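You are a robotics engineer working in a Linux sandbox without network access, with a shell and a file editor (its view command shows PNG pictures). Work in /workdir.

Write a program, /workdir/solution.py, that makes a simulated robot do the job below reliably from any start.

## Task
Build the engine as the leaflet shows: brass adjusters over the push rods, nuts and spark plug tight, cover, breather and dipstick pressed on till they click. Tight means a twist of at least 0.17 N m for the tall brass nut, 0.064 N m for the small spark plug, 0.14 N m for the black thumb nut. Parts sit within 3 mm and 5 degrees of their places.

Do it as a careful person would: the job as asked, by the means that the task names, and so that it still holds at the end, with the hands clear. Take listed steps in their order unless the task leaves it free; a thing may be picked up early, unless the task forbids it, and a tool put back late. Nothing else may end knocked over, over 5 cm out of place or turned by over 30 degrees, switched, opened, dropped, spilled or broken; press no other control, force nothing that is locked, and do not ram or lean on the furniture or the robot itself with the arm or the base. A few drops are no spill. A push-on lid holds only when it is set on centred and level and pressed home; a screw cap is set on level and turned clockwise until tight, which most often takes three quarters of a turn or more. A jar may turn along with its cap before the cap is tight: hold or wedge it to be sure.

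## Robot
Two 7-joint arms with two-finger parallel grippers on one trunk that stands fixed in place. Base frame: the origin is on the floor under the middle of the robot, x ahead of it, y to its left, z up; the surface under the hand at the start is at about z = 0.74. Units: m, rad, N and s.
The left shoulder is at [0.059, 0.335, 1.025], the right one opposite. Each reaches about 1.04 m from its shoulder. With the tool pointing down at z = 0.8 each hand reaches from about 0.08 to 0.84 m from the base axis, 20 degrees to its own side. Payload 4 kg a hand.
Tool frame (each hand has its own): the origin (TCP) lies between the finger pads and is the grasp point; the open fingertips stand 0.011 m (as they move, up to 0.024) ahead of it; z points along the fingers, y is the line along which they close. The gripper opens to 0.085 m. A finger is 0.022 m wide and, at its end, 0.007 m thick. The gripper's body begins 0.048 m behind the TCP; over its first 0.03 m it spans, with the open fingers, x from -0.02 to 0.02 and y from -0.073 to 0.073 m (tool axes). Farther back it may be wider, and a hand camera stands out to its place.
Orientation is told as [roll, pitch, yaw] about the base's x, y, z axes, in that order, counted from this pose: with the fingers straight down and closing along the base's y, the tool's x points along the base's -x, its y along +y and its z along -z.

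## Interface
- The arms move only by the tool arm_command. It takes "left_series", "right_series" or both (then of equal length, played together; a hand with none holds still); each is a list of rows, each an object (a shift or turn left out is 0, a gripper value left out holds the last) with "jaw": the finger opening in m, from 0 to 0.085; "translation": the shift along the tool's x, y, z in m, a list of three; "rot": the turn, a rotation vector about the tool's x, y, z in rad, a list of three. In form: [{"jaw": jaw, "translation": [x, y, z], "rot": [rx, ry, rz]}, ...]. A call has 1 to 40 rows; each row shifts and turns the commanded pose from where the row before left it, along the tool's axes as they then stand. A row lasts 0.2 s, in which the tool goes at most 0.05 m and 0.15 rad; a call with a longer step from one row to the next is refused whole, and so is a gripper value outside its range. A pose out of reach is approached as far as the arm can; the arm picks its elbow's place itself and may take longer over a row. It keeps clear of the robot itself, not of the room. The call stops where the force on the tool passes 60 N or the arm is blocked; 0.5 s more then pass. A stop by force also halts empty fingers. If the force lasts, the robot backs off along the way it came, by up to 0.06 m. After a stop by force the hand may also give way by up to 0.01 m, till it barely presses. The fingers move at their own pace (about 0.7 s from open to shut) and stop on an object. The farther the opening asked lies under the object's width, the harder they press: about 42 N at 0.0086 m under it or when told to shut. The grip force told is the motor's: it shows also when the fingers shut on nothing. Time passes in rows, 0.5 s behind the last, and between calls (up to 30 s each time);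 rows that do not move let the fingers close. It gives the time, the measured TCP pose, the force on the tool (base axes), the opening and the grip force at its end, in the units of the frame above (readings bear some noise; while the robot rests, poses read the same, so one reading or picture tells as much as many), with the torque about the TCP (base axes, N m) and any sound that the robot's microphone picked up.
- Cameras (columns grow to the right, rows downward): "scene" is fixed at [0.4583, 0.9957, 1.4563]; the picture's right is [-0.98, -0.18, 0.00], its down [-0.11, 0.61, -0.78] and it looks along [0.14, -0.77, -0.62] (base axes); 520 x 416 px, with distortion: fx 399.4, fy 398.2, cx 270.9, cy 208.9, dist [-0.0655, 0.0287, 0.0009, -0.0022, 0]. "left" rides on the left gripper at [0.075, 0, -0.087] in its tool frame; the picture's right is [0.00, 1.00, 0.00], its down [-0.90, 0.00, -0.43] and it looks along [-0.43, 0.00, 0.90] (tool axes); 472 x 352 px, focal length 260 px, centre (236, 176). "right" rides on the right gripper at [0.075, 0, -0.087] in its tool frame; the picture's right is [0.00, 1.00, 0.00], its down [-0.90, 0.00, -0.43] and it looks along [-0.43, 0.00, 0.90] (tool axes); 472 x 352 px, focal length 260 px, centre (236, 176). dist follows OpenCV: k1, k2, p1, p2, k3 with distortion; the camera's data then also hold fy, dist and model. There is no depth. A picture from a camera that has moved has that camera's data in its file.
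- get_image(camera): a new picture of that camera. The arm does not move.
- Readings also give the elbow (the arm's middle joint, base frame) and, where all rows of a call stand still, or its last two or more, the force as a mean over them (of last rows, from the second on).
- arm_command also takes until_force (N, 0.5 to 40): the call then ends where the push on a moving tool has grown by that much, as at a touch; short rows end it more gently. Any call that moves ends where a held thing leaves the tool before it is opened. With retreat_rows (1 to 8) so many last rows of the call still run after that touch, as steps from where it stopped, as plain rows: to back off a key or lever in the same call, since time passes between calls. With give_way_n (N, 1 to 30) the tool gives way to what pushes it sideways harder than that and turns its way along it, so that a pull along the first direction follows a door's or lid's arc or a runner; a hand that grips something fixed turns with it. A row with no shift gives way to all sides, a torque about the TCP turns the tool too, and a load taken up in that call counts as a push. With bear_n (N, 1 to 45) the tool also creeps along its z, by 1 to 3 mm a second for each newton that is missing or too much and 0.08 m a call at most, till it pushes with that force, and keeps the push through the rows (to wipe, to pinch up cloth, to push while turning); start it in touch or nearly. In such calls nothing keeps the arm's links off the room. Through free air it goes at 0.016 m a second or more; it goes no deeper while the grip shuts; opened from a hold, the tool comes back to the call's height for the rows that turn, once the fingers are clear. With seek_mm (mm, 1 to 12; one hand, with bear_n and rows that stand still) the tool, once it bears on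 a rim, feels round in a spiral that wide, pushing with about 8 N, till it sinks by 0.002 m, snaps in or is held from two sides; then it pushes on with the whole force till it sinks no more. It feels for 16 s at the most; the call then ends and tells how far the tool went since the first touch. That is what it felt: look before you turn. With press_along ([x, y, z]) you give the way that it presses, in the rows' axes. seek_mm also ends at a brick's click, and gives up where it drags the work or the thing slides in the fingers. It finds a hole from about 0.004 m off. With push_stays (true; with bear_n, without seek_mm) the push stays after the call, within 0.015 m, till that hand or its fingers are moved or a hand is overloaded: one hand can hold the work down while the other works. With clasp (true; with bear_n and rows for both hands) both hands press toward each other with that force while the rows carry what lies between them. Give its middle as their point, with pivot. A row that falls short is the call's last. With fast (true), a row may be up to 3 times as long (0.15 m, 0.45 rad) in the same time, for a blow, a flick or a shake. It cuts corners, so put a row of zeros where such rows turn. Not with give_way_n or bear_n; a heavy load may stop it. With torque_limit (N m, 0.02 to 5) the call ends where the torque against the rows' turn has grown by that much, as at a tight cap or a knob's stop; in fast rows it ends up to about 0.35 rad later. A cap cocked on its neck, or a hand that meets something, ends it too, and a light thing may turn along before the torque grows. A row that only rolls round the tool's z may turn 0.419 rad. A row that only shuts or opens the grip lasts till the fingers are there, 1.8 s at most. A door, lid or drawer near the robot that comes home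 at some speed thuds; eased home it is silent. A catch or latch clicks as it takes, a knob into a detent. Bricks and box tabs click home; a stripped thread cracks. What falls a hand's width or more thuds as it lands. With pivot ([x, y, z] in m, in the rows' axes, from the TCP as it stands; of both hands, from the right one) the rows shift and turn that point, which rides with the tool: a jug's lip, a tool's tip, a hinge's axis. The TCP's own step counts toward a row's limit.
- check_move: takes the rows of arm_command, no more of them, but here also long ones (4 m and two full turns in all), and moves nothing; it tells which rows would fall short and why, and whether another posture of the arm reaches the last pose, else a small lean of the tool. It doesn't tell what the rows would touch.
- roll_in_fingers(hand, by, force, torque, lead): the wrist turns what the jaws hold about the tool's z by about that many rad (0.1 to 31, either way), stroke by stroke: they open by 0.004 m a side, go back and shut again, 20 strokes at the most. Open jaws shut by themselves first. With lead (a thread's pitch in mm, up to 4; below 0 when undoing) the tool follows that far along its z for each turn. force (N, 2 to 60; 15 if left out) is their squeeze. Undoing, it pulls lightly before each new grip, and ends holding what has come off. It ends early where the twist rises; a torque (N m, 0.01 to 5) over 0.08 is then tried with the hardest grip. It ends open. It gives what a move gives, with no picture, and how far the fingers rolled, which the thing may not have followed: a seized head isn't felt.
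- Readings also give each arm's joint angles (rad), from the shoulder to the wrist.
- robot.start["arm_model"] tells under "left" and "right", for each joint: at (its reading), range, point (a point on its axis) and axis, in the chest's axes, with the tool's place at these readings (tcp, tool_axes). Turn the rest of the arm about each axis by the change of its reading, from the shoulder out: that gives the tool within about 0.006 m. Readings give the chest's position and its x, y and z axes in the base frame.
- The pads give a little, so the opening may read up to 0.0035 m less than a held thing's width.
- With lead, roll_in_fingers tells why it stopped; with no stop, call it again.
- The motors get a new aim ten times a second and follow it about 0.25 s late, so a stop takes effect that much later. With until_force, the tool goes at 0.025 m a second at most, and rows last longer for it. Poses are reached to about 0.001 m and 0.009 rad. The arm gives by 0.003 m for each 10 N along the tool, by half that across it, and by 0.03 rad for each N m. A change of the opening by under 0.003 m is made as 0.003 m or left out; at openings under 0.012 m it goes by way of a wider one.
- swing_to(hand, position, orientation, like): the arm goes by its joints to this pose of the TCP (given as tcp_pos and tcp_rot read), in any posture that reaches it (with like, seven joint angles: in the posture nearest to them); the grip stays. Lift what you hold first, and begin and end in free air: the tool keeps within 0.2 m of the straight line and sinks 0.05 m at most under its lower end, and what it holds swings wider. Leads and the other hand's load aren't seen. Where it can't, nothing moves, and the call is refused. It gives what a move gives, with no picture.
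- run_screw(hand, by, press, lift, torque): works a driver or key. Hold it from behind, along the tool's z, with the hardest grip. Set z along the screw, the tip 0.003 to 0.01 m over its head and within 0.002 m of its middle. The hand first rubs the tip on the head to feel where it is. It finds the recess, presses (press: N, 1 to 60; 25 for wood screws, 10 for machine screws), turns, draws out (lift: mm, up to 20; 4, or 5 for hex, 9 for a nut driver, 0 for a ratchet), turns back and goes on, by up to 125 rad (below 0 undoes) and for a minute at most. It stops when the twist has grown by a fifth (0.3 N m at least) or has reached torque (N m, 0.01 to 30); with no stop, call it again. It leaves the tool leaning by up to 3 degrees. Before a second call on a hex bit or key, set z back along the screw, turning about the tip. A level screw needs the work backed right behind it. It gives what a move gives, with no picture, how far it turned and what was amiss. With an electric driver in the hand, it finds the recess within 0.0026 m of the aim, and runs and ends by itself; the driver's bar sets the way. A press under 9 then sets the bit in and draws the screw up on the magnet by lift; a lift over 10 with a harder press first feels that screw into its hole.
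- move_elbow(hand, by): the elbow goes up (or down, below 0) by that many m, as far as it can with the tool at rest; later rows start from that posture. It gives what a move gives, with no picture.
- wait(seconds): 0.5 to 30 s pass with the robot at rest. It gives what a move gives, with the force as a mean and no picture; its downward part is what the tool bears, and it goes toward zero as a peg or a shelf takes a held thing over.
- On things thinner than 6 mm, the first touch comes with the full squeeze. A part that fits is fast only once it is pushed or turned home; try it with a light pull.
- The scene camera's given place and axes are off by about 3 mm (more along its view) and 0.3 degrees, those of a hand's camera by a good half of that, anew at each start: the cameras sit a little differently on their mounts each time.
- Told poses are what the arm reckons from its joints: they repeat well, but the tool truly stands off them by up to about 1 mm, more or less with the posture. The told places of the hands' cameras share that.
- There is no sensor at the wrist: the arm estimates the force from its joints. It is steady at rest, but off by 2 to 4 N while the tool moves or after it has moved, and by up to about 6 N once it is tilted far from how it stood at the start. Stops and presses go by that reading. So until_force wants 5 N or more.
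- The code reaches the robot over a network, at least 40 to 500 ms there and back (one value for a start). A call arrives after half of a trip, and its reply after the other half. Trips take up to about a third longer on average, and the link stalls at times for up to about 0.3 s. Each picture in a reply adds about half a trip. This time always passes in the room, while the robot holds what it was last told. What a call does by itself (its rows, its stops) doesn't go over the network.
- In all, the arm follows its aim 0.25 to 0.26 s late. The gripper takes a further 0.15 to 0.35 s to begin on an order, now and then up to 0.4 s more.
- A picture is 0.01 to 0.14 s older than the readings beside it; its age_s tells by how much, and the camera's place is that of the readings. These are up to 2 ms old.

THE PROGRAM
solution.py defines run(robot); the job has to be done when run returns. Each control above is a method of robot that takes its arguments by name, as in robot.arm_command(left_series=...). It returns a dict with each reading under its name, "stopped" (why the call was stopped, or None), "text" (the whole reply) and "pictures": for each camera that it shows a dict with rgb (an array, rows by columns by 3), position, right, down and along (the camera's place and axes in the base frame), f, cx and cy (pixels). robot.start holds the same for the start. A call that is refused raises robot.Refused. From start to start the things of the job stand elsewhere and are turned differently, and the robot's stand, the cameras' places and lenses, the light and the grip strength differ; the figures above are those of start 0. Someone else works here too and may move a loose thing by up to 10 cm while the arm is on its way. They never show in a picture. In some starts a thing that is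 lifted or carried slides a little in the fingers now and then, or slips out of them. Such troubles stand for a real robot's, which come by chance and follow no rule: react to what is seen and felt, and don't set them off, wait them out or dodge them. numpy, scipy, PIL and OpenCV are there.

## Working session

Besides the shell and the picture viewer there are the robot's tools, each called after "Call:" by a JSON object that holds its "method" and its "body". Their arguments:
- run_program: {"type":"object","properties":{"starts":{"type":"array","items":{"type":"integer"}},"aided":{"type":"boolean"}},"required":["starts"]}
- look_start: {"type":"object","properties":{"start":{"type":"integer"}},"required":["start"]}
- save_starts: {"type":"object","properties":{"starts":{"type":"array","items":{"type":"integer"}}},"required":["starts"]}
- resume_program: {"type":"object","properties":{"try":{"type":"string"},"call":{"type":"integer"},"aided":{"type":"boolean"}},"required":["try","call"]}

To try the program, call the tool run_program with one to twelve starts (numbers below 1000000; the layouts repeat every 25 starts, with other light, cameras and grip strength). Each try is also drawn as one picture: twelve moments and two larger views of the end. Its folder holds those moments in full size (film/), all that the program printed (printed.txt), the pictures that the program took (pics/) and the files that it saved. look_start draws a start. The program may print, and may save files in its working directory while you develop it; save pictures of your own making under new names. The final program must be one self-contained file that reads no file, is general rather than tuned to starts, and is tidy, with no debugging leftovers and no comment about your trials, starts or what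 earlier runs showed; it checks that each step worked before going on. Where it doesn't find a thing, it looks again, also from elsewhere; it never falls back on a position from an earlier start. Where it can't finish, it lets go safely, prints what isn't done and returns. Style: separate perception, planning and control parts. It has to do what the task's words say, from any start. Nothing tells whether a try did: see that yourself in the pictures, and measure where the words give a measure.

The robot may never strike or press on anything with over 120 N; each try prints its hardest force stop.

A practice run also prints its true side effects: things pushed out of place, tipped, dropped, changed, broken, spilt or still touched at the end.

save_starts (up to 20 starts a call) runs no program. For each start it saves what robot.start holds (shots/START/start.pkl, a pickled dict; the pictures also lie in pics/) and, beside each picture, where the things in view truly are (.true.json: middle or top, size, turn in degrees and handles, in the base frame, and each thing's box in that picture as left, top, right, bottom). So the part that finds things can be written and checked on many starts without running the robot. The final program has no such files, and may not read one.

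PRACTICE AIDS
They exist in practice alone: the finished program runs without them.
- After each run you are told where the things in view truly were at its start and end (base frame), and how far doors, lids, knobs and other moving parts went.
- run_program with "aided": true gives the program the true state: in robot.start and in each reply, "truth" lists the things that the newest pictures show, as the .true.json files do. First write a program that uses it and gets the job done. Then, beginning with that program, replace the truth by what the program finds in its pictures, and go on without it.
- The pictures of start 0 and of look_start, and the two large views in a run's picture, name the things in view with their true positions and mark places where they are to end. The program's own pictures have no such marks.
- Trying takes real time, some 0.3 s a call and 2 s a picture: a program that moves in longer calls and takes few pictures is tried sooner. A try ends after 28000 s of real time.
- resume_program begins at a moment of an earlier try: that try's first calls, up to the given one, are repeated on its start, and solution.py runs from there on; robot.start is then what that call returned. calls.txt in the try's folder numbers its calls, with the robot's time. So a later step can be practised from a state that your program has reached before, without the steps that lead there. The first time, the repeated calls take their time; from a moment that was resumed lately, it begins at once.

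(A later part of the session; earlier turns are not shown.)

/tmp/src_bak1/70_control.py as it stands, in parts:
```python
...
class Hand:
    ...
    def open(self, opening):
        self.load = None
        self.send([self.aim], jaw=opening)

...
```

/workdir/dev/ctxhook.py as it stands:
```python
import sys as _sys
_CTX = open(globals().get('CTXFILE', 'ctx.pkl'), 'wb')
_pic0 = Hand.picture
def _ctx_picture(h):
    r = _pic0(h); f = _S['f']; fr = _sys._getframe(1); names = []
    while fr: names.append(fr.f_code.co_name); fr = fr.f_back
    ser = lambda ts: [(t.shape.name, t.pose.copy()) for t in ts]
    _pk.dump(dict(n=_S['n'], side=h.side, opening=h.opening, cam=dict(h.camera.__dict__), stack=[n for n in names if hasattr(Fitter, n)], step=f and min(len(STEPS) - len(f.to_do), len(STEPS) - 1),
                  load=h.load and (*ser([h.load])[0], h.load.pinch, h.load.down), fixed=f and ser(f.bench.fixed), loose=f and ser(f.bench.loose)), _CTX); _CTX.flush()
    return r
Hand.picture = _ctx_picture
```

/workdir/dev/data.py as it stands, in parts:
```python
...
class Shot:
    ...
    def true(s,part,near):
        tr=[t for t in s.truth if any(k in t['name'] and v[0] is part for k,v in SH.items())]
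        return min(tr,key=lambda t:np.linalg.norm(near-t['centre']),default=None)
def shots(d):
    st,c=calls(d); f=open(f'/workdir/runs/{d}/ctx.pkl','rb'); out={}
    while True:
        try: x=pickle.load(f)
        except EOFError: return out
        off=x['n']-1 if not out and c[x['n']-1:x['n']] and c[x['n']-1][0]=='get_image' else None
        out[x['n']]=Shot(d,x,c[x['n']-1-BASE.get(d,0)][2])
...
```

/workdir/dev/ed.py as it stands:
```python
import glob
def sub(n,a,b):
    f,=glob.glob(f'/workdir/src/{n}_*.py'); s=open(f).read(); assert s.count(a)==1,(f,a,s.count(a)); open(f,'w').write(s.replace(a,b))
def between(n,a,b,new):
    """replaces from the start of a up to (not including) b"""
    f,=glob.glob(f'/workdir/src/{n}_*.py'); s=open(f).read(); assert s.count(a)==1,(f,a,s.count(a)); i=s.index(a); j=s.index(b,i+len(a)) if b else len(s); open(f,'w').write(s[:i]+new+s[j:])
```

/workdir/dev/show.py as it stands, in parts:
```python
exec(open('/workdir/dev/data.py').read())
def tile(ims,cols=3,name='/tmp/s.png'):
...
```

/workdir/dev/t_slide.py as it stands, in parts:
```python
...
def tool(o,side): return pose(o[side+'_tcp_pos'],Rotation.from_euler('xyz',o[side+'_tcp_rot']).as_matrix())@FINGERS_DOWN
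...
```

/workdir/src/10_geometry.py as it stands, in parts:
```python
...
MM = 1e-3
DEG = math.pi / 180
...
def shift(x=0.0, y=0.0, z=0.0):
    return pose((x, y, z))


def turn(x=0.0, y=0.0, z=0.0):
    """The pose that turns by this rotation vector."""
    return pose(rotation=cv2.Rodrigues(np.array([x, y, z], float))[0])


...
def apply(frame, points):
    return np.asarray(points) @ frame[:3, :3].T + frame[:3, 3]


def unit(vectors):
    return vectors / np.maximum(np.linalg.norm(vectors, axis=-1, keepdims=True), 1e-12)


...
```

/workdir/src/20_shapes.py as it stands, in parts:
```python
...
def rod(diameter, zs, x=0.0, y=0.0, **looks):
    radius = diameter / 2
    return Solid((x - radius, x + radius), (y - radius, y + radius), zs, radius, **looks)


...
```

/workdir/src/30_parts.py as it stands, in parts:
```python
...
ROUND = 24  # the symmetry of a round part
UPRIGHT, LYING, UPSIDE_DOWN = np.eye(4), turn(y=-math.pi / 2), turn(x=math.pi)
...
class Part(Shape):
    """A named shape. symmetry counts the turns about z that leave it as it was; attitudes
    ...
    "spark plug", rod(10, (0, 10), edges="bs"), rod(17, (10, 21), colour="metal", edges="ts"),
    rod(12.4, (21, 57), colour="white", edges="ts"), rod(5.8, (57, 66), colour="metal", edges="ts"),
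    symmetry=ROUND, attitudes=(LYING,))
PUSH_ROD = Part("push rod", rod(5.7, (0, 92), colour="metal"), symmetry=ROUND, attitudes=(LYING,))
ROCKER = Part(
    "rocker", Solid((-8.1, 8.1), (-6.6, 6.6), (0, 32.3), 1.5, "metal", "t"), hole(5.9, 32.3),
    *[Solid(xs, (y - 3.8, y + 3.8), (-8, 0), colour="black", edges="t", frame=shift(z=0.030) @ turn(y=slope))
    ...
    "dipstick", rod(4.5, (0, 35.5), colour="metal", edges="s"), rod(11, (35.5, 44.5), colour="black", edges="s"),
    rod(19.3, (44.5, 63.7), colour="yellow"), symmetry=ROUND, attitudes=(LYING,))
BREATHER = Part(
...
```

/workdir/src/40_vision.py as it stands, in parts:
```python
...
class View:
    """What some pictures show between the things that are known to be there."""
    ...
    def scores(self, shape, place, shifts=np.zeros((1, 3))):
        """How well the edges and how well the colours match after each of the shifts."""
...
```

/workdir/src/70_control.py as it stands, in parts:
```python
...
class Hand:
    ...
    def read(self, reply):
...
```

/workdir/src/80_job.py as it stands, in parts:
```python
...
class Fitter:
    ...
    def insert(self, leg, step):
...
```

View /tmp/s.png

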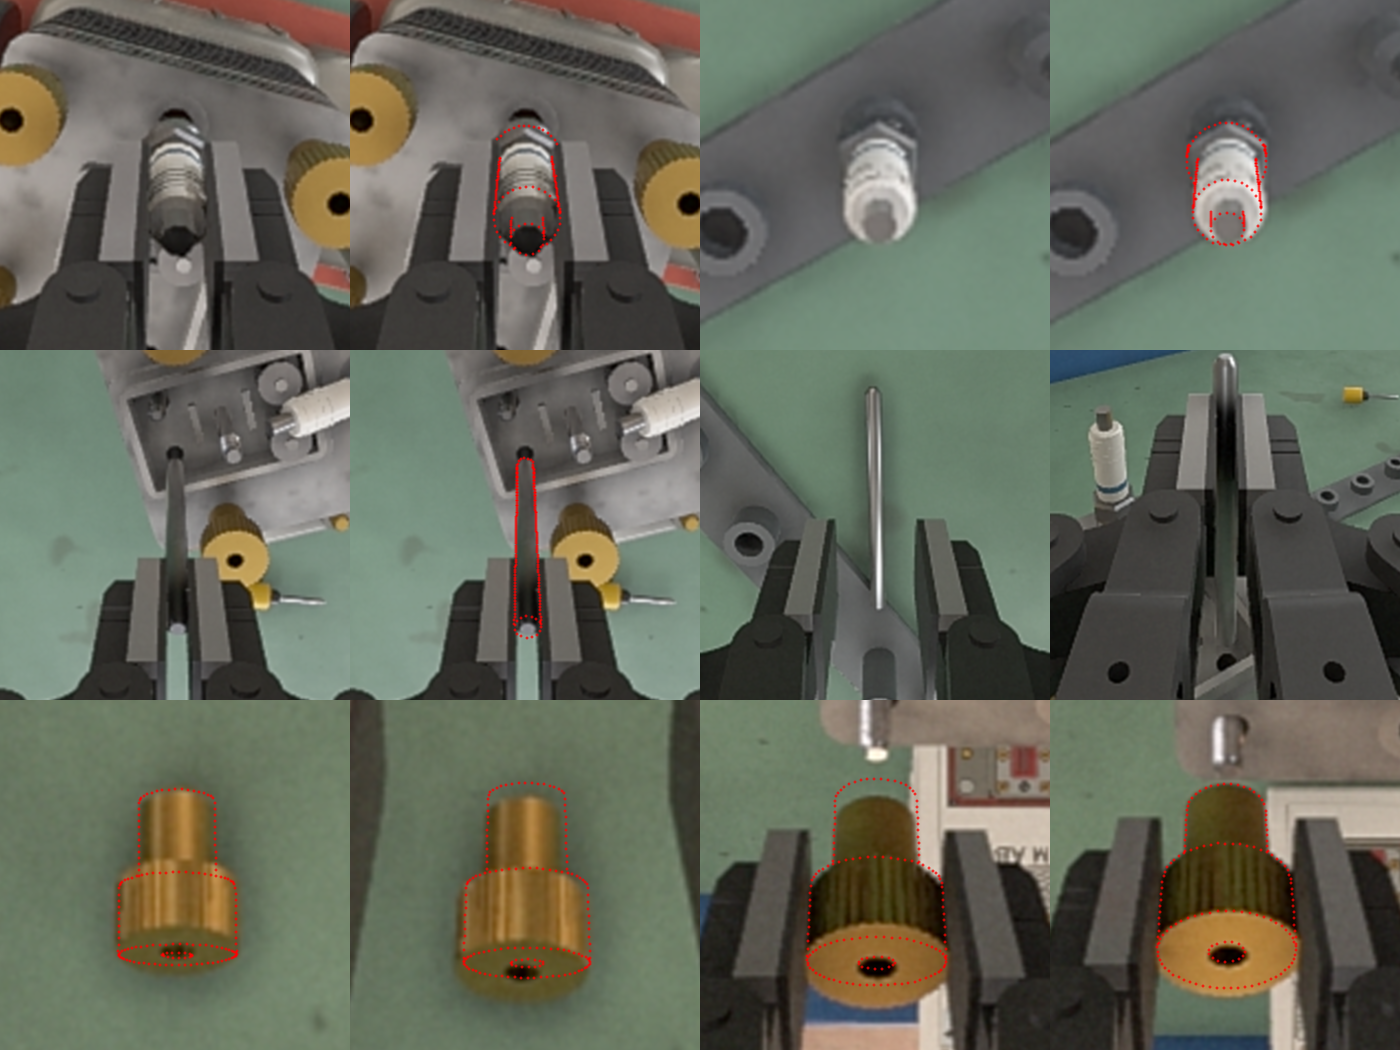

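```bash
cd /workdir; cat > /tmp/e.py <<'EOF'
import sys; sys.path.insert(0,'/workdir/dev')
from ed import *
sub(30,'''    rod(12.4, (21, 57), colour="white", edges="ts"), rod(5.8, (57, 66), colour="metal", edges="ts"),
''','''    rod(12.2, (21, 40), colour="white", edges="s"), rod(11.8, (40, 55), colour="metal", edges="s"),
    rod(9.5, (55, 57), edges="t"), rod(5.8, (57, 66), colour="metal", edges="ts"),
''')
sub(30,'''PUSH_ROD = Part("push rod", rod(5.7, (0, 92), colour="metal"), symmetry=ROUND, attitudes=(LYING,))''',
'''PUSH_ROD = Part(
    "push rod", rod(5.7, (1.5, 90.5), colour="metal", edges="s"), rod(3.8, (0, 92), colour="metal", edges="tb"),
    symmetry=ROUND, attitudes=(LYING,))''')
sub(30,'''    rod(19.3, (44.5, 63.7), colour="yellow"), symmetry=ROUND, attitudes=(LYING,))''','''    rod(19.3, (44.5, 62.5), colour="yellow", edges="bs"), rod(17, (62.5, 64), colour="yellow", edges="t"),
    symmetry=ROUND, attitudes=(LYING,))''')
EOF
python3 /tmp/e.py; cat > dev/t_load2.py <<'EOF'
exec(open('/workdir/dev/show.py').read())
import os
rows=[]
for d in sys.argv[1:]:
    S=shots(d); prev=None
    for n,s in S.items():
        first=s.stack[0]=='check_load' and (prev is None or prev.stack[0]!='check_load'); prev=s
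        if not first or not isinstance(s.load,Load): continue
        pic,load=s.pic,s.load; view,tool,part=View([pic]),pic.gripper.pose,load.shape
        t=s.true(part,apply(tool,load.middle)); err=(apply(tool,load.middle)-t['centre'])*1e3 if t else np.full(3,np.nan)
        slides=np.arange(-3,10)*MM; E=[];C=[];H=[]
        for down in (load.down,-tool[2,:3]):
            shifts=slides[:,None]*(tool[:3,:3]@unit(down*[1,0,1]))
            for a in np.arange(-15,16,3):
                place=shift(*load.pinch)@turn(y=a*DEG)@shift(*-load.pinch)@load.pose
                e,c=view.scores(part,tool@place,shifts); E+=list(e);C+=list(c);H+=[(sl*1e3,a,*(sh*1e3)) for sl,sh in zip(slides,shifts)]
        rows.append((d,n,part.name,err,t and t['tilt'],np.array(E),np.array(C),np.array(H)))
pickle.dump(rows,open('/tmp/loadrows%s.pkl'%sys.argv[1],'wb'))
EOF
(python3 dev/t_load2.py 037_start0 037_start107 037_start111 037_start106 & python3 dev/t_load2.py 038_start0 038_start101 038_start106 038_start111; wait)
cat > /tmp/d.py <<'EOF'
import pickle,numpy as np,sys
np.set_printoptions(suppress=True,precision=1,linewidth=200)
rows=sum((pickle.load(open('/tmp/loadrows%s.pkl'%k,'rb')) for k in ('037_start0','038_start0')),[]); print(len(rows))
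w=float(sys.argv[1])
for d,n,name,err,tilt,E,C,H in rows:
    T=E+w*C-.008*abs(H[:,0])-.005*abs(H[:,1]); near=(abs(H[:,0])<=1)&(H[:,1]==0); base=T[near].max(); k=np.argmax(np.where(near,-9,T))
    gain=T[k]-base
    if gain>.02 or np.linalg.norm(err)>2.3 or E[near].max()<.3: print(d,n,name,'err',err,'tilt',tilt,'base e %.2f'%E[near].max(),'gain %.2f'%gain,'alt',H[k],'e %.2f'%E[k])
EOF
python3 /tmp/d.py .3
```

```text
109
037_start0 64 cam follower err [-0.6  0.4 -0.5] tilt 0 base e 0.46 gain 0.12 alt [ 0. -9.  0.  0. -0.] e 0.61
037_start0 156 barrel err [ 0.2  1.4 -5.1] tilt 1 base e 0.30 gain 0.08 alt [-3.  0.  0.  0.  3.] e 0.40
037_start107 370 brass nut err [-0.1  2.2 -1.4] tilt 3 base e 0.52 gain 0.14 alt [ 2.   0.  -0.5 -1.9 -0. ] e 0.68
037_start107 399 spark plug err [-0.7  0.6  0.2] tilt 0 base e 0.41 gain 0.03 alt [ 1.  3.  0.  0. -1.] e 0.42
037_start107 440 push rod err [0.  0.2 0.1] tilt 0 base e 0.35 gain 0.17 alt [  0. -15.  -0.   0.  -0.] e 0.59
037_start107 470 push rod err [-1.1  0.7 -0.2] tilt 1 base e 0.26 gain 0.27 alt [ -1. -15.   0.  -0.   1.] e 0.60
037_start107 583 dipstick err [nan nan nan] tilt None base e 0.55 gain 0.04 alt [ 2.   9.  -0.5  1.9  0. ] e 0.65
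037_start107 617 breather err [nan nan nan] tilt None base e 0.52 gain 0.02 alt [ 1.  3. -0. -0. -1.] e 0.55
037_start111 60 cam follower err [-2.2  0.6  0.3] tilt 1 base e 0.19 gain 0.28 alt [  7. -12.   0.   0.  -7.] e 0.54
037_start111 85 cam follower err [ 0.5 -1.4  0.3] tilt 2 base e 0.36 gain 0.04 alt [ -3. -12.  -0.   0.   3.] e 0.47
037_start111 275 brass nut err [-0.5 -0.1 -0.1] tilt 0 base e 0.68 gain 0.03 alt [-1.  6. -0. -0.  1.] e 0.74
037_start111 341 push rod err [-0.3 -0.1 -0. ] tilt 0 base e 0.35 gain 0.42 alt [ -3. -15.   0.   0.   3.] e 0.56
037_start106 77 cam follower err [0.  0.1 0. ] tilt 0 base e 0.31 gain 0.26 alt [ 0. -9.  0.  0. -0.] e 0.62
038_start0 110 base gasket err [0.4 0.2 4. ] tilt 2 base e 0.37 gain 0.30 alt [ 5.  0.  0. -0. -5.] e 0.70
038_start0 133 barrel err [-0.  -1.3  7. ] tilt 1 base e 0.29 gain 0.36 alt [ 6.  0. -0. -0. -6.] e 0.69
038_start0 199 brass nut err [-1.2  0.3 -1.8] tilt 3 base e 0.61 gain 0.05 alt [-1.  3.  0.  0.  1.] e 0.68
038_start0 322 spark plug err [-0.2  0.3 -0.4] tilt 0 base e 0.39 gain 0.10 alt [ 4. -3. -0.  0. -4.] e 0.38
038_start0 344 push rod err [-0.6 -0.3 -0. ] tilt 0 base e 0.20 gain 0.31 alt [ -2. -15.   0.  -0.   2.] e 0.60
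038_start101 64 cam follower err [0.7 0.4 0.5] tilt 1 base e 0.54 gain 0.19 alt [-2. -3.  0. -0.  2.] e 0.75
038_start101 252 brass nut err [ 1.1 -0.1 -0.2] tilt 0 base e 0.69 gain 0.05 alt [-1.  6.  0. -0.  1.] e 0.77
038_start101 317 spark plug err [0.  0.4 0.4] tilt 0 base e 0.49 gain 0.04 alt [ 3.  0. -0. -0. -3.] e 0.46
038_start101 337 push rod err [ 0.4 -0.2 -0.3] tilt 0 base e 0.21 gain 0.61 alt [ -1. -15.   0.  -0.   1.] e 0.59
038_start101 359 push rod err [ 0.8 -0.2 -0.3] tilt 0 base e 0.10 gain 0.64 alt [ -3. -15.   0.  -0.   3.] e 0.60
038_start101 384 push rod err [-0.1  0.6 -0.3] tilt 0 base e 0.17 gain 0.68 alt [ -1. -15.   0.  -0.   1.] e 0.63
038_start101 406 push rod err [ 0.4  0.4 -0.6] tilt 0 base e 0.19 gain 0.61 alt [  0. -15.   0.   0.  -0.] e 0.57
038_start106 67 cam follower err [ 0.2 -0.5 -0.1] tilt 0 base e 0.45 gain 0.10 alt [ 1. -9.  0.  0. -1.] e 0.59
038_start106 289 brass nut err [ 0.8  0.3 -0.3] tilt 0 base e 0.67 gain 0.03 alt [-1.  9. -0.  0.  1.] e 0.74
038_start106 353 spark plug err [-0.2  0.   0.1] tilt 0 base e 0.48 gain 0.04 alt [ 1.  3.  0. -0. -1.] e 0.51
038_start106 375 push rod err [0.2 0.4 0.4] tilt 0 base e 0.09 gain 0.44 alt [ 0.  6.  0.  0. -0.] e 0.55
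038_start106 396 push rod err [ 0.1 -0.4  0.1] tilt 0 base e 0.22 gain 0.25 alt [ 0.  9. -0.  0. -0.] e 0.51
038_start106 423 push rod err [ 1.   0.4 -0.4] tilt 0 base e 0.28 gain 0.21 alt [ -1. -15.   0.  -0.   1.] e 0.57
038_start106 548 push rod err [ 2.1 -1.8 -5.7] tilt 3 base e 0.61 gain -0.01 alt [ 3.   0.   2.6 -1.5 -0. ] e 0.62
038_start106 637 push rod err [ 2.9 -1.7 -2.1] tilt 3 base e 0.62 gain -0.00 alt [ 0.  3.  0. -0. -0.] e 0.63
038_start111 273 brass nut err [-1.  -0.2 -2.3] tilt 14 base e 0.33 gain 0.28 alt [ -1. -15.   0.   0.   1.] e 0.66
038_start111 360 push rod err [ 0.5  0.4 -0.6] tilt 1 base e 0.37 gain 0.35 alt [ -2. -15.   0.   0.   2.] e 0.51
038_start111 384 push rod err [-0.3  0.9  0.2] tilt 0 base e 0.28 gain 0.46 alt [ -3. -15.   0.  -0.   3.] e 0.54
038_start111 552 dipstick err [nan nan nan] tilt None base e 0.52 gain 0.12 alt [ 2.   9.  -0.5  1.9 -0. ] e 0.69
038_start111 674 dipstick err [nan nan nan] tilt None base e 0.52 gain 0.18 alt [ 2.   0.  -1.   1.7  0. ] e 0.70
038_start111 732 breather err [nan nan nan] tilt None base e 0.50 gain 0.02 alt [-1.  3. -0. -0.  1.] e 0.54
```

```bash
cd /workdir; cat runs/038_*/log.txt | grep 'review ->' | sed -E 's/.*review -> ([a-z ]+) (True|False).*score ([0-9.]+).*/\1 \2 \3/' | sort | awk '{k=$0; sub(/ [0-9.]+$/,"",k); a[k]=a[k]" "$NF} END{for(k in a) print k": "substr(a[k],1,110)}' | sort; sed -i 's/T=E+w\*C-.008\*abs(H\[:,0\])-.005\*abs(H\[:,1\])/T=E+w*C-.008*abs(H[:,0])-9*abs(H[:,1])/; s/near=(abs(H\[:,0\])<=1)/near=(abs(H[:,0])<=0)/; s/gain>.02 or.*<.3:/gain>.09 or np.linalg.norm(err)>2.3:/' /tmp/d.py; python3 /tmp/d.py .3
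```

```text
barrel True:  0.84 0.86 0.88 0.88 0.88 0.90 0.90 0.90 0.90 0.90
base gasket True:  0.90 0.90 0.91 0.91 0.92 0.93 0.93 0.93
brass nut True:  0.57 0.57 0.58 0.61 0.64 0.65 0.67 0.67 0.67 0.68 0.68 0.70 0.70 0.71 0.71 0.71 0.71 0.71 0.71 0.72 0.72 0.72
breather True:  0.66 0.69 0.71 0.83
cam follower True:  0.51 0.56 0.59 0.60 0.64 0.65 0.66 0.70 0.70 0.72 0.73 0.78 0.79 0.80 0.81 0.82
cylinder head True:  0.79 0.79 0.80 0.80 0.80 0.82 0.84 0.85
dipstick True:  0.65 0.66 0.68 0.70 0.72 0.73 0.73 0.75 0.75 0.78
head gasket True:  0.87 0.87 0.88 0.88 0.88 0.88 0.88 0.90
push rod False:  0.00
push rod True:  0.00 0.24 0.26 0.28 0.33 0.35 0.43 0.47 0.51 0.55 0.55 0.56 0.59 0.60 0.66 0.71 0.71 0.71 0.72 0.73 0.73 0.75
rocker True:  0.76 0.76 0.77 0.77 0.77 0.77 0.77 0.78 0.78 0.78 0.78 0.78 0.78 0.78 0.78 0.78 0.78 0.79 0.79 0.79 0.79 0.79
rocker cover True:  0.91 0.91 0.92 0.92 0.93 0.93 0.93 0.93 0.93 0.93 0.93 0.94 0.95 0.95
spark plug True:  0.74 0.75 0.76 0.79 0.79 0.79 0.82 0.86
thumb nut True:  0.85 0.86 0.88 0.88
109
037_start0 156 barrel err [ 0.2  1.4 -5.1] tilt 1 base e 0.28 gain 0.10 alt [-3.  0.  0.  0.  3.] e 0.40
037_start107 370 brass nut err [-0.1  2.2 -1.4] tilt 3 base e 0.33 gain 0.33 alt [ 2.   0.  -0.5 -1.9 -0. ] e 0.68
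037_start111 60 cam follower err [-2.2  0.6  0.3] tilt 1 base e 0.14 gain 0.31 alt [ 5.  0.  0.  0. -5.] e 0.44
037_start111 341 push rod err [-0.3 -0.1 -0. ] tilt 0 base e 0.35 gain 0.24 alt [ 6.  0. -0. -0. -6.] e 0.33
038_start0 110 base gasket err [0.4 0.2 4. ] tilt 2 base e 0.35 gain 0.32 alt [ 5.  0.  0. -0. -5.] e 0.70
038_start0 133 barrel err [-0.  -1.3  7. ] tilt 1 base e 0.18 gain 0.45 alt [ 6.  0. -0. -0. -6.] e 0.69
038_start0 322 spark plug err [-0.2  0.3 -0.4] tilt 0 base e 0.39 gain 0.10 alt [ 7.  0. -0.  0. -7.] e 0.39
038_start101 337 push rod err [ 0.4 -0.2 -0.3] tilt 0 base e 0.20 gain 0.21 alt [ 7.  0. -0.  0. -7.] e 0.16
038_start101 359 push rod err [ 0.8 -0.2 -0.3] tilt 0 base e 0.10 gain 0.19 alt [ 8.  0. -0.  0. -8.] e 0.10
038_start106 248 brass nut err [ 1.1 -0.1 -0.2] tilt 0 base e 0.62 gain 0.10 alt [-1.   0.  -0.7 -0.7 -0. ] e 0.72
038_start106 329 brass nut err [ 0.2 -0.1  0.3] tilt 1 base e 0.59 gain 0.15 alt [-1.   0.  -0.3  1.  -0. ] e 0.74
038_start106 548 push rod err [ 2.1 -1.8 -5.7] tilt 3 base e 0.61 gain -0.01 alt [ 3.   0.   2.6 -1.5 -0. ] e 0.62
038_start106 637 push rod err [ 2.9 -1.7 -2.1] tilt 3 base e 0.62 gain -0.01 alt [ 3.   0.   2.6 -1.5 -0. ] e 0.63
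038_start111 273 brass nut err [-1.  -0.2 -2.3] tilt 14 base e 0.29 gain 0.10 alt [-3.  0.  0.  0.  3.] e 0.38
038_start111 360 push rod err [ 0.5  0.4 -0.6] tilt 1 base e 0.37 gain 0.28 alt [ 2.  0. -0. -0. -2.] e 0.37
038_start111 674 dipstick err [nan nan nan] tilt None base e 0.38 gain 0.33 alt [ 2.   0.  -1.   1.7  0. ] e 0.70
```

```bash
cd /workdir && wc -l src/* && cat dev/build.sh && cat dev/hooks.py && cat dev/ed.py
```

```text
   115 src/10_geometry.py
   243 src/20_shapes.py
    41 src/25_gripper.py
   145 src/30_parts.py
    86 src/35_steps.py
   340 src/40_vision.py
   179 src/45_world.py
    82 src/50_kinematics.py
   336 src/55_planning.py
   209 src/70_control.py
   345 src/80_job.py
  2121 total
#!/bin/bash
# build.sh final | build.sh "FAST=1;LIMIT=1800;RESUME='...'"
cd /workdir; cat src/*.py > solution.py
if [ "$1" != final ]; then echo "$1" >> solution.py; cat dev/trace.py >> solution.py; fi
python3 -c "import ast;ast.parse(open('solution.py').read())"
python3 -m pyflakes solution.py 2>/dev/null | head
true
def _fit(f, step): _save(f); _S['f'] = f; return '===== %d %s' % (len(STEPS) - len(f.to_do), step.part.name)
_wrap(Fitter, 'fit', _fit)
_wrap(Fitter, 'get_acquainted', None, lambda r, b, f: '; '.join('%s %s' % (t.shape.name, _p(t.pose)) for t in f.bench.things()) + ' engine ' + _d(f.bench.the(CRANKCASE).pose) + ' missing ' + str([p.name for p in f.bench.missing()]))
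_wrap(Fitter, 'survey', lambda f: '')
_wrap(Fitter, 'take_stock', lambda f, pics, around, spans: '%s %s' % (around * 1e3, [p.name for p in f.bench.missing()]))
_wrap(Bench, 'search', lambda b, *a: set(b.things()), lambda r, old, b, *a: '; '.join('%s %s tilt %.0f %s' % (t.shape.name, _p(t.pose), math.degrees(math.acos(np.clip(t.pose[2, 2], -1, 1))), _terr(t.shape, t.pose)) for t in b.things() if t not in old and old), deep=False)
_wrap(Fitter, 'choose', None, lambda r, *a: _leg(r))
_wrap(Fitter, 'pick_up', lambda f, leg, *a: _leg(leg))
_wrap(Fitter, 'set_down', lambda f, leg, grip: _d(grip.resting))
_wrap(Fitter, 'insert', lambda *a: '')
_wrap(Fitter, 'carry'); _wrap(Fitter, 'look_for'); _wrap(Fitter, 'fasten'); _wrap(Fitter, '_fly')
_wrap(Fitter, 'is_in_place', None, lambda r, *a: str(r))
_wrap(Fitter, 'screw_on', lambda *a: '')
_wrap(Fitter, 'press_on', lambda *a: '')
_wrap(Fitter, 'come_over', lambda f, h, tool, *a: h.side + _tool(tool))
_wrap(Hand, 'swing_home', lambda h: h.side)
_wrap(Bench, 'review', lambda b, t, *a, **k: t.pose.copy(), lambda r, old, b, t, pics, *a, **k: (not r or gap(old, t.pose)[0] > 2e-3 or _S['f'] and t.shape is _S['f'].to_do[0].part) and '%s %s moved %s %.0fdeg score %.2f %s' % (t.shape.name, r, (t.middle - apply(old, t.shape.middle)) * 1e3, gap(old, t.pose)[1] / DEG, View(pics, b.things(t)).judge(t.shape, t.pose).score, _terr(t.shape, t.pose)))
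_wrap(Bench, 'refine', lambda b, t, *a: t.pose.copy(), lambda r, old, b, t, *a: '%s by %s %s' % (t.shape.name, (t.pose - old)[:3, 3] * 1e3, _terr(t.shape, t.pose)))
_wrap(Bench, 'drift', None, lambda r, _, b, host, *a: '%s %s %.2fdeg' % (host.name, (r @ b.the(host).pose - b.the(host).pose)[:3, 3] * 1e3, yaw_of(r) / DEG))
_wrap(Bench, 'sight_at', None, lambda r, _, b, part, places, *a: '%s %.2f (%.2f/%.2f) off %s %s' % (part.name, r.score, r.edges, r.colours, _d(inverse(min(places, key=lambda P: P[2, 3])) @ r.pose), _terr(part, r.pose)))
_wrap(globals(), 'sight_load', None, lambda r, _, pic, load: '%.2f/%.2f mid %s turn %s %s' % (r.edges, r.colours, (apply(r.pose, load.shape.middle) - load.middle) * 1e3, rotation_vector(r.pose @ inverse(load.pose)) / DEG, _terr(load.shape, pic.gripper.pose @ r.pose)))
_wrap(Hand, 'grasp', None, lambda r, _, h, part, hold, tool: 'w %.1f off %s' % (h.opening * 1e3, _d(inverse(tool) @ h.pose)))
_wrap(Hand, 'ease_in', lambda h, mouth, bottom, push: 'mouth %s bottom %.1f' % (_tool(mouth), bottom * 1e3), lambda r, _, h, mouth, bottom, push: 'at %s rel bottom %.1f' % ((h.pose - mouth)[:2, 3] * 1e3, (h.height - bottom) * 1e3))
_wrap(Hand, '_feel_for_hole', lambda h, centre, *a: 'first %s' % ((h.pose - centre)[:3, 3] * 1e3))
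_wrap(Hand, '_tap', None, lambda r, _, h, centre, spot, rim: '%s z-rim %.1f' % ((h.pose - centre)[:2, 3] * 1e3, (h.height - rim) * 1e3))
_wrap(Hand, 'screw', None, lambda r, _, h, *a: '%s %s' % (r, _p(h.pose)))
if globals().get('FAST'):
    _fa = Fitter.fasten
    def _fasten(f, step):
        if step.part is NUT or step.part is SPARK_PLUG and FAST == 1: f.bench.fixed.append(Thing(step.part, raised(f.bench.seat(step), step.travel)))
        else: _fa(f, step)
    Fitter.fasten = _fasten
if globals().get('DROPS'): exec(open('/workdir/dev/drops.py').read())
if not globals().get('REPLAY'): exec(open('/workdir/dev/ctxhook.py').read())
import glob
def sub(n,a,b):
    f,=glob.glob(f'/workdir/src/{n}_*.py'); s=open(f).read(); assert s.count(a)==1,(f,a,s.count(a)); open(f,'w').write(s.replace(a,b))
def between(n,a,b,new):
    """replaces from the start of a up to (not including) b"""
    f,=glob.glob(f'/workdir/src/{n}_*.py'); s=open(f).read(); assert s.count(a)==1,(f,a,s.count(a)); i=s.index(a); j=s.index(b,i+len(a)) if b else len(s); open(f,'w').write(s[:i]+new+s[j:])
```

```bash
cd /workdir && cat src/10_geometry* src/20_shapes* src/25_gripper*
```

```text
import copy
import itertools
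import math
from collections import Counter
from contextlib import suppress
from dataclasses import dataclass
from functools import cached_property, lru_cache

import cv2
import numpy as np
from scipy import ndimage
from scipy.spatial.transform import Rotation

# =============================================================================
# Geometry. Poses are 4 x 4 matrices in the base frame; lengths are in metres.
# =============================================================================

MM = 1e-3
DEG = math.pi / 180
UP = np.array([0.0, 0.0, 1.0])
FINGERS_DOWN = np.diag([-1.0, 1.0, -1.0, 1.0])


class Trouble(Exception):
    """A step did not go as planned. The site, if there is one, is where to look what happened."""

    def __init__(self, message, site=None):
        super().__init__(message)
        self.site = site


def pose(position=(0, 0, 0), rotation=np.eye(3)):
    matrix = np.eye(4)
    matrix[:3, :3] = rotation
    matrix[:3, 3] = position
    return matrix


def shift(x=0.0, y=0.0, z=0.0):
    return pose((x, y, z))


def turn(x=0.0, y=0.0, z=0.0):
    """The pose that turns by this rotation vector."""
    return pose(rotation=cv2.Rodrigues(np.array([x, y, z], float))[0])


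def inverse(frame):
    return pose(-frame[:3, :3].T @ frame[:3, 3], frame[:3, :3].T)


def apply(frame, points):
    return np.asarray(points) @ frame[:3, :3].T + frame[:3, 3]


def unit(vectors):
    return vectors / np.maximum(np.linalg.norm(vectors, axis=-1, keepdims=True), 1e-12)


def wrap(angle, period=2 * math.pi):
    return (angle + period / 2) % period - period / 2


def rotation_vector(frame):
    return Rotation.from_matrix(frame[:3, :3]).as_rotvec()


def yaw_of(frame):
    return math.atan2(frame[1, 0], frame[0, 0])


def heading(tool):
    """The yaw of a tool pose whose fingers close along a level line."""
    return math.atan2(-tool[0, 1], tool[1, 1])


def gap(first, second):
    """The distance and the angle between two poses."""
    step = inverse(first) @ second
    return np.linalg.norm(step[:3, 3]), np.linalg.norm(rotation_vector(step))


def swing(start, end):
    """The shortest rotation vector that takes one direction to another."""
    axis = np.cross(start, end)
    return unit(axis) * math.atan2(np.linalg.norm(axis), np.dot(start, end))


def tool_pose(position, yaw=0.0, pitch=0.0):
    """Fingers down, turned by yaw; a pitch above 0 points the camera more steeply down."""
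    return shift(*position) @ turn(z=yaw) @ turn(y=pitch) @ FINGERS_DOWN


def raised(frame, height):
    return shift(z=height) @ frame


def at_height(frame, z):
    return raised(frame, z - frame[2, 3])


def spun(frame, angle, point):
    """The pose after a turn about the vertical through the point."""
    return shift(*point) @ turn(z=angle) @ shift(*-point) @ frame


def glide(start, end, step=0.045, step_angle=0.14, extra_turns=0):
    """Poses on the straight way to end; z swings the short way while the tool rolls about it."""
    lean = swing(start[:3, 2], end[:3, 2])
    roll = yaw_of(inverse(turn(*lean) @ start) @ end) + 2 * math.pi * extra_turns
    way = end[:3, 3] - start[:3, 3]
    count = max(1, math.ceil(max(np.linalg.norm(way) / step,
                                 math.hypot(np.linalg.norm(lean), roll) / step_angle)))
    return [pose(start[:3, 3] + way * s, (turn(*lean * s) @ start @ turn(z=roll * s))[:3, :3])
            for s in np.arange(1, count + 1) / count]


# =============================================================================
# Shapes: what the camera looks for and what the hand keeps clear of.
# =============================================================================

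# Ranges of log(red / green), log(blue / green) and log(green), each less that of the mat.
COLOURS = {"mat": ((-0.1, 0.11), (-0.12, 0.1), (-0.9, 0.6)),
           "metal": ((0.14, 0.36), (0.03, 0.28), (-1.5, 9)),
           "mirror": ((-0.1, 9), (-0.14, 0.3), (-1.5, 9)),
           "black": ((0.09, 0.42), (-0.05, 0.32), (-9, -0.4)),
           "slate": ((0.13, 0.31), (0.08, 0.3), (-0.7, -0.1)),
           "white": ((0.15, 0.36), (0, 0.24), (-0.3, 9)),
           "yellow": ((0.26, 0.63), (-9, -0.2), (-9, 9)),
           "olive": ((0, 0.63), (-9, -0.16), (-9, 9)),
           "wood": ((0.35, 0.58), (-0.4, -0.1), (-0.7, 0.3)),
           "copper": ((0.6, 1.0), (-0.65, -0.18), (-9, 9)),
           "red": ((0.6, 9), (-0.17, 0.35), (-9, 9)),
           "blue": ((-9, 0.1), (0.28, 9), (-9, 9))}
COLOUR_NUMBERS = {name: number for number, name in enumerate(COLOURS)}
# Steep faces of steel and brass mirror what is round them, and so take on these colours.
STEEP_COLOURS = np.array([COLOUR_NUMBERS[{"metal": "mirror", "yellow": "olive"}.get(name, name)] for name in COLOURS])


def rounded_outline(half, corner):
    """The corners, anticlockwise, of a rectangle with rounded corners; a circle at most."""
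    angles = (np.arange(24) + 0.5) * math.pi / 12
    spokes = np.stack([np.cos(angles), np.sin(angles)], 1)
    if corner == 0:
        return np.sign(spokes[::6]) * half
    return np.sign(spokes) * (np.array(half) - corner) + spokes * corner


def along_outline(outline, spacing):
    """Evenly spread points on a closed outline, with the direction that it runs there."""
    sides = np.roll(outline, -1, 0) - outline
    ends = np.cumsum(np.linalg.norm(sides, axis=1))
    count = max(10, round(ends[-1] / spacing))
    runs = (np.arange(count) + 0.5) * ends[-1] / count
    side = np.searchsorted(ends, runs)
    tangents = unit(sides[side])
    return np.roll(outline, -1, 0)[side] - tangents * (ends[side] - runs)[:, None], tangents


def lifted(flat, z=0.0):
    return np.column_stack([flat, np.broadcast_to(z, len(flat))])


class Solid:
    """A prism along its own z with a rounded rectangle as its section. Sizes are given in mm.

    edges names those that show well: t(op rim), b(ottom rim) and s(ides). With no height
    it is a hole or a mark on a face that looks up.
    """

    def __init__(self, xs, ys, zs, corner=0.0, colour=None, edges="tbs", frame=np.eye(4)):
        bounds = np.array([xs, ys, zs], float) * MM
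        self.frame = frame @ shift(*bounds.mean(1))
        self.to_local = inverse(self.frame)
        self.half = (bounds[:, 1] - bounds[:, 0]) / 2
        self.corner, self.colour, self.edges = corner * MM, colour, edges
        self.outline = rounded_outline(self.half[:2], self.corner)
        sides = unit(np.roll(self.outline, -1, 0) - self.outline)
        self.normals = np.vstack([np.cross(lifted(sides), UP), UP, -UP])
        self.offsets = np.r_[np.sum(self.normals[:-2, :2] * self.outline, 1), self.half[2], self.half[2]]
        self.corners = apply(self.frame, np.vstack([lifted(self.outline, z) for z in (self.half[2], -self.half[2])]))

    def distance(self, points):
        """How far the points lie outside; below 0 inside."""
        beyond = np.abs(apply(self.to_local, points)) - self.half
        flat = beyond[..., :2] + self.corner
        aside = (np.linalg.norm(np.maximum(flat, 0), axis=-1) + np.minimum(flat.max(-1), 0)
                 - self.corner)
        above = beyond[..., 2]
        return (np.hypot(np.maximum(aside, 0), np.maximum(above, 0))
                + np.minimum(np.maximum(aside, above), 0))

    def hides(self, points, eye):
        """Which of the points it hides from the eye."""
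        inside = self.offsets - 0.25 * MM
        start = apply(self.to_local, points) @ self.normals.T - inside
        end = apply(self.to_local, eye) @ self.normals.T - inside
        with np.errstate(divide="ignore", invalid="ignore"):
            crossing = start / (start - end)
        enters = np.where(start > 0, np.where(end < 0, crossing, 2.0), 0.0).max(1)
        leaves = np.where((start <= 0) & (end > 0), crossing, 1.0).min(1)
        return enters < leaves

    def edge_samples(self, spacing):
        """Rows of point, tangent and the normals of the two faces that meet there, and
        whether the edge is a crease, which shows inside the silhouette too."""
        rows = []
        points, tangents = along_outline(self.outline, spacing)
        outward = np.cross(lifted(tangents), UP)
        for name, side in (("t", 1), ("b", -1)):
            if name in self.edges:
                cap = np.tile(UP * side, (len(points), 1))
                rows.append([lifted(points, side * self.half[2]), lifted(tangents),
                             outward if self.half[2] else cap, cap, np.ones(len(points), bool)])
        if "s" in self.edges:
            count, walls = max(1, round(2 * self.half[2] / spacing)), self.normals[:-2]
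            for z in ((np.arange(count) + 0.5) * 2 / count - 1) * self.half[2]:
                rows.append([lifted(self.outline, z), np.tile(UP, (len(walls), 1)), walls,
                             np.roll(walls, 1, 0), np.zeros(len(walls), bool)])
        return [[apply(self.frame, row[0])] + [v @ self.frame[:3, :3].T for v in row[1:4]] + [row[4]]
                for row in rows]

    def face_samples(self, spacing, inset=0.0):
        """Points spread over the surface, at least inset from its edges, and their normals."""
        def spread(half):
            count = max(2, math.ceil(2 * (half - inset) / spacing) + 1)
            return np.linspace(-1, 1, count) * max(half - inset, 0)
        rim, tangents = along_outline(self.outline, spacing)
        points = [lifted(rim, z) for z in spread(self.half[2])] if self.half[2] > inset else []
        normals = [np.cross(lifted(tangents), UP)] * len(points)
        grid = np.array(list(itertools.product(spread(self.half[0]), spread(self.half[1]))))
        grid = grid[(grid @ self.normals[:-2, :2].T <= self.offsets[:-2] - inset + 1e-6).all(1)]
        grid = np.vstack([grid, [[0, 0]]])
        for side in (1, -1) if self.half[2] else (1,):
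            points.append(lifted(grid, side * self.half[2]))
            normals.append(np.tile(UP * side, (len(grid), 1)))
        return apply(self.frame, np.vstack(points)), np.vstack(normals) @ self.frame[:3, :3].T


def rod(diameter, zs, x=0.0, y=0.0, **looks):
    radius = diameter / 2
    return Solid((x - radius, x + radius), (y - radius, y + radius), zs, radius, **looks)


def hole(diameter, z, x=0.0, y=0.0, colour=None):
    return rod(diameter, (z, z), x, y, colour=colour, edges="t")


class Shape:
    """Solids that make up one thing, with samples of its edges and faces."""

    def __init__(self, *solids, spacing=1.5):
        self.solids, self.spacing = solids, spacing * MM
        self.bodies = [solid for solid in solids if solid.half[2] > 0]
        self.hull = np.vstack([body.corners for body in self.bodies])
        self.middle = (self.hull.min(0) + self.hull.max(0)) / 2
        self.radius = np.linalg.norm(self.hull - self.middle, axis=1).max()

    @cached_property
    def edges(self):
        rows = [row for solid in self.solids for row in solid.edge_samples(self.spacing)]
        return [np.concatenate(column) for column in zip(*rows)]

    @cached_property
    def skin(self):
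        return np.vstack([body.face_samples(2.5 * MM)[0] for body in self.bodies])

    @cached_property
    def patches(self):
        """Points on the faces of known colour, with their normals and colours."""
        rows = []
        for solid in filter(lambda solid: solid.colour, self.solids):
            points, normals = solid.face_samples(1.5 * self.spacing, inset=0.8 * self.spacing)
            rows.append((points, normals, np.full(len(points), COLOUR_NUMBERS[solid.colour])))
        points, normals, colours = (np.concatenate(column) for column in zip(*rows))
        bare = self.distance(points + MM * normals) > 0.5 * MM
        for opening in filter(lambda solid: not solid.half[2] and not solid.colour, self.solids):
            bare &= opening.distance(points) > 0.5 * self.spacing
        return points[bare], normals[bare], colours[bare]

    def distance(self, points):
        return np.min([body.distance(points) for body in self.bodies], 0)

    def hides(self, points, eye):
        """Which of the points it hides from the eye."""
        hidden = np.zeros(len(points), bool)
        behind = np.flatnonzero(passes_near(points, eye, self.middle, self.radius))
        for body in self.bodies if len(behind) else ():
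            near = behind[passes_near(points[behind], eye, body.frame[:3, 3], np.linalg.norm(body.half))]
            if len(near):
                hidden[near] |= body.hides(points[near], eye)
        return hidden

    def visible_edges(self, eye):
        """The edge points that show from the eye, and their tangents."""
        points, tangents, first, second, crease = self.edges
        facing = [np.sum(normals * (eye - points), 1) > 0 for normals in (first, second)]
        shown = np.flatnonzero(np.where(crease, facing[0] | facing[1], facing[0] ^ facing[1]))
        shown = shown[~self.hides(points[shown], eye)]
        return points[shown], tangents[shown]

    def visible_patches(self, place, eye, most=60):
        """Some of its coloured points that face the eye when it is at this pose, and their colours."""
        points, normals, colours = self.patches
        eye = apply(inverse(place), eye)
        facing = some_of(np.flatnonzero(np.sum(normals * unit(eye - points), 1) > 0.4), 4 * most)
        shown = some_of(facing[~self.hides(points[facing], eye)], most)
        steep = normals[shown] @ place[2, :3] < 0.4
        return apply(place, points[shown]), np.where(steep, STEEP_COLOURS[colours[shown]], colours[shown])


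def passes_near(points, eye, centre, radius):
    """Which of the lines from the eye to the points touch the sphere."""
    rays = points - eye
    shares = np.clip(rays @ (centre - eye) / np.einsum("ij,ij->i", rays, rays), 0, 1)
    misses = rays * shares[:, None] - (centre - eye)
    return np.einsum("ij,ij->i", misses, misses) < radius ** 2


def some_of(items, most):
    """At most so many of the items, spread over them without falling into their rhythm."""
    if len(items) <= most:
        return items
    return items[(np.arange(most) * 0.618034 % 1 * len(items)).astype(int)]


@dataclass(eq=False)
class Thing:
    """A shape at a pose."""
    shape: Shape
    pose: np.ndarray

    def distance(self, points):
        return self.shape.distance(apply(inverse(self.pose), points))

    def hides(self, points, eye):
        to_local = inverse(self.pose)
        return self.shape.hides(apply(to_local, points), apply(to_local, eye))

    @property
    def middle(self):
        return apply(self.pose, self.shape.middle)


@dataclass(eq=False)
class Load(Thing):
    """A thing in the fingers, with the point that they pinch and the way that was down
    when they took it, all in the tool's frame."""
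    pinch: np.ndarray
    down: np.ndarray

    def droops(self, down):
        """The poses, with their angles, that it passes if its weight swings it toward hanging."""
        lever = self.middle - self.pinch
        way = swing(unit(lever), down)
        most = min(np.linalg.norm(way), 30 * DEG) if np.linalg.norm(np.cross(lever, down)) > 4 * MM else 0
        return [(shift(*self.pinch) @ turn(*unit(way) * angle) @ shift(*-self.pinch) @ self.pose, angle)
                for angle in np.arange(0, most + DEG, 3 * DEG)]


# --- The gripper, in the tool's frame ---

ALONG_Y = turn(x=math.pi / 2)  # for solids that lie on their side: their z runs along -y
BOTH_FINGERS = (np.eye(4), turn(z=math.pi))
FULLY_OPEN = 0.085
CAMERA_MOUNT = shift(0.075, 0, -0.087) @ turn(y=-25.49 * DEG) @ turn(z=math.pi / 2)
OPEN_PADS = Shape(*[solid for finger in BOTH_FINGERS for solid in (
    Solid((-10.9, 10.9), (-35, 10.5), (42.7, 44.2), 2.5, frame=finger @ ALONG_Y),
    Solid((-10.9, 10.9), (-35, 10.5), (44.2, 49.5), 2.5, frame=finger @ ALONG_Y, edges="ts"),
    Solid((-14, 14), (-60, -24.5), (42, 72), frame=finger @ ALONG_Y, edges=""))], spacing=1.0)
HAND_BODY = [Solid((-20, 20), (-40, 40), (-80, -49)), Solid((-32, 32), (-40, 40), (-105, -75), 12),
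             rod(80, (-180, -100)), rod(96, (-350, -180)), Solid((-57, -30), (-22, 22), (-127, -87)),
             Solid((35, 99), (-18, 18), (-121, -86)), Solid((35, 83), (-51, 51), (-179, -139))]


def fingertip(opening):
    """How far the fingertips stand ahead of the TCP; they advance on an arc as they close."""
    return math.sqrt(0.0575 ** 2 - (opening / 2 - 0.0056) ** 2) - 0.0335


def link(start, end, half_width, finger):
    """A bar of the finger's linkage between two joints, given as (y, z) in mm."""
    run = np.subtract(end, start)
    frame = finger @ shift(0, *np.array(start) * MM) @ turn(x=-math.atan2(*run))
    return Solid((-half_width, half_width), (-6.5, 6.5), (-6, np.linalg.norm(run) + 6), frame=frame)


@lru_cache(maxsize=None)
def fingers(opening_mm):
    """Both fingers with their links at this opening."""
    inside, tip = opening_mm / 2, fingertip(opening_mm * MM) / MM
    bend = 0.8 * (1 - opening_mm / 85)
    inner, outer = (inside + 7.5, tip - 45), (inside + 25.5, tip - 51)
    knuckle = (30.6 + 31.7 * math.cos(bend - 0.12), -84 + 31.7 * math.sin(bend - 0.12))
    return Shape(*[solid for finger in BOTH_FINGERS for solid in (
        Solid((-11, 11), (inside, inside + 7), (tip - 38, tip), frame=finger),
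        Solid((-8, 8), (inside + 7, inside + 13), (tip - 40, tip - 7), frame=finger),
        link((13, -78), inner, 20, finger), link(inner, outer, 14, finger),
        link(outer, knuckle, 14, finger), link((30.6, -84), knuckle, 12, finger))])
```

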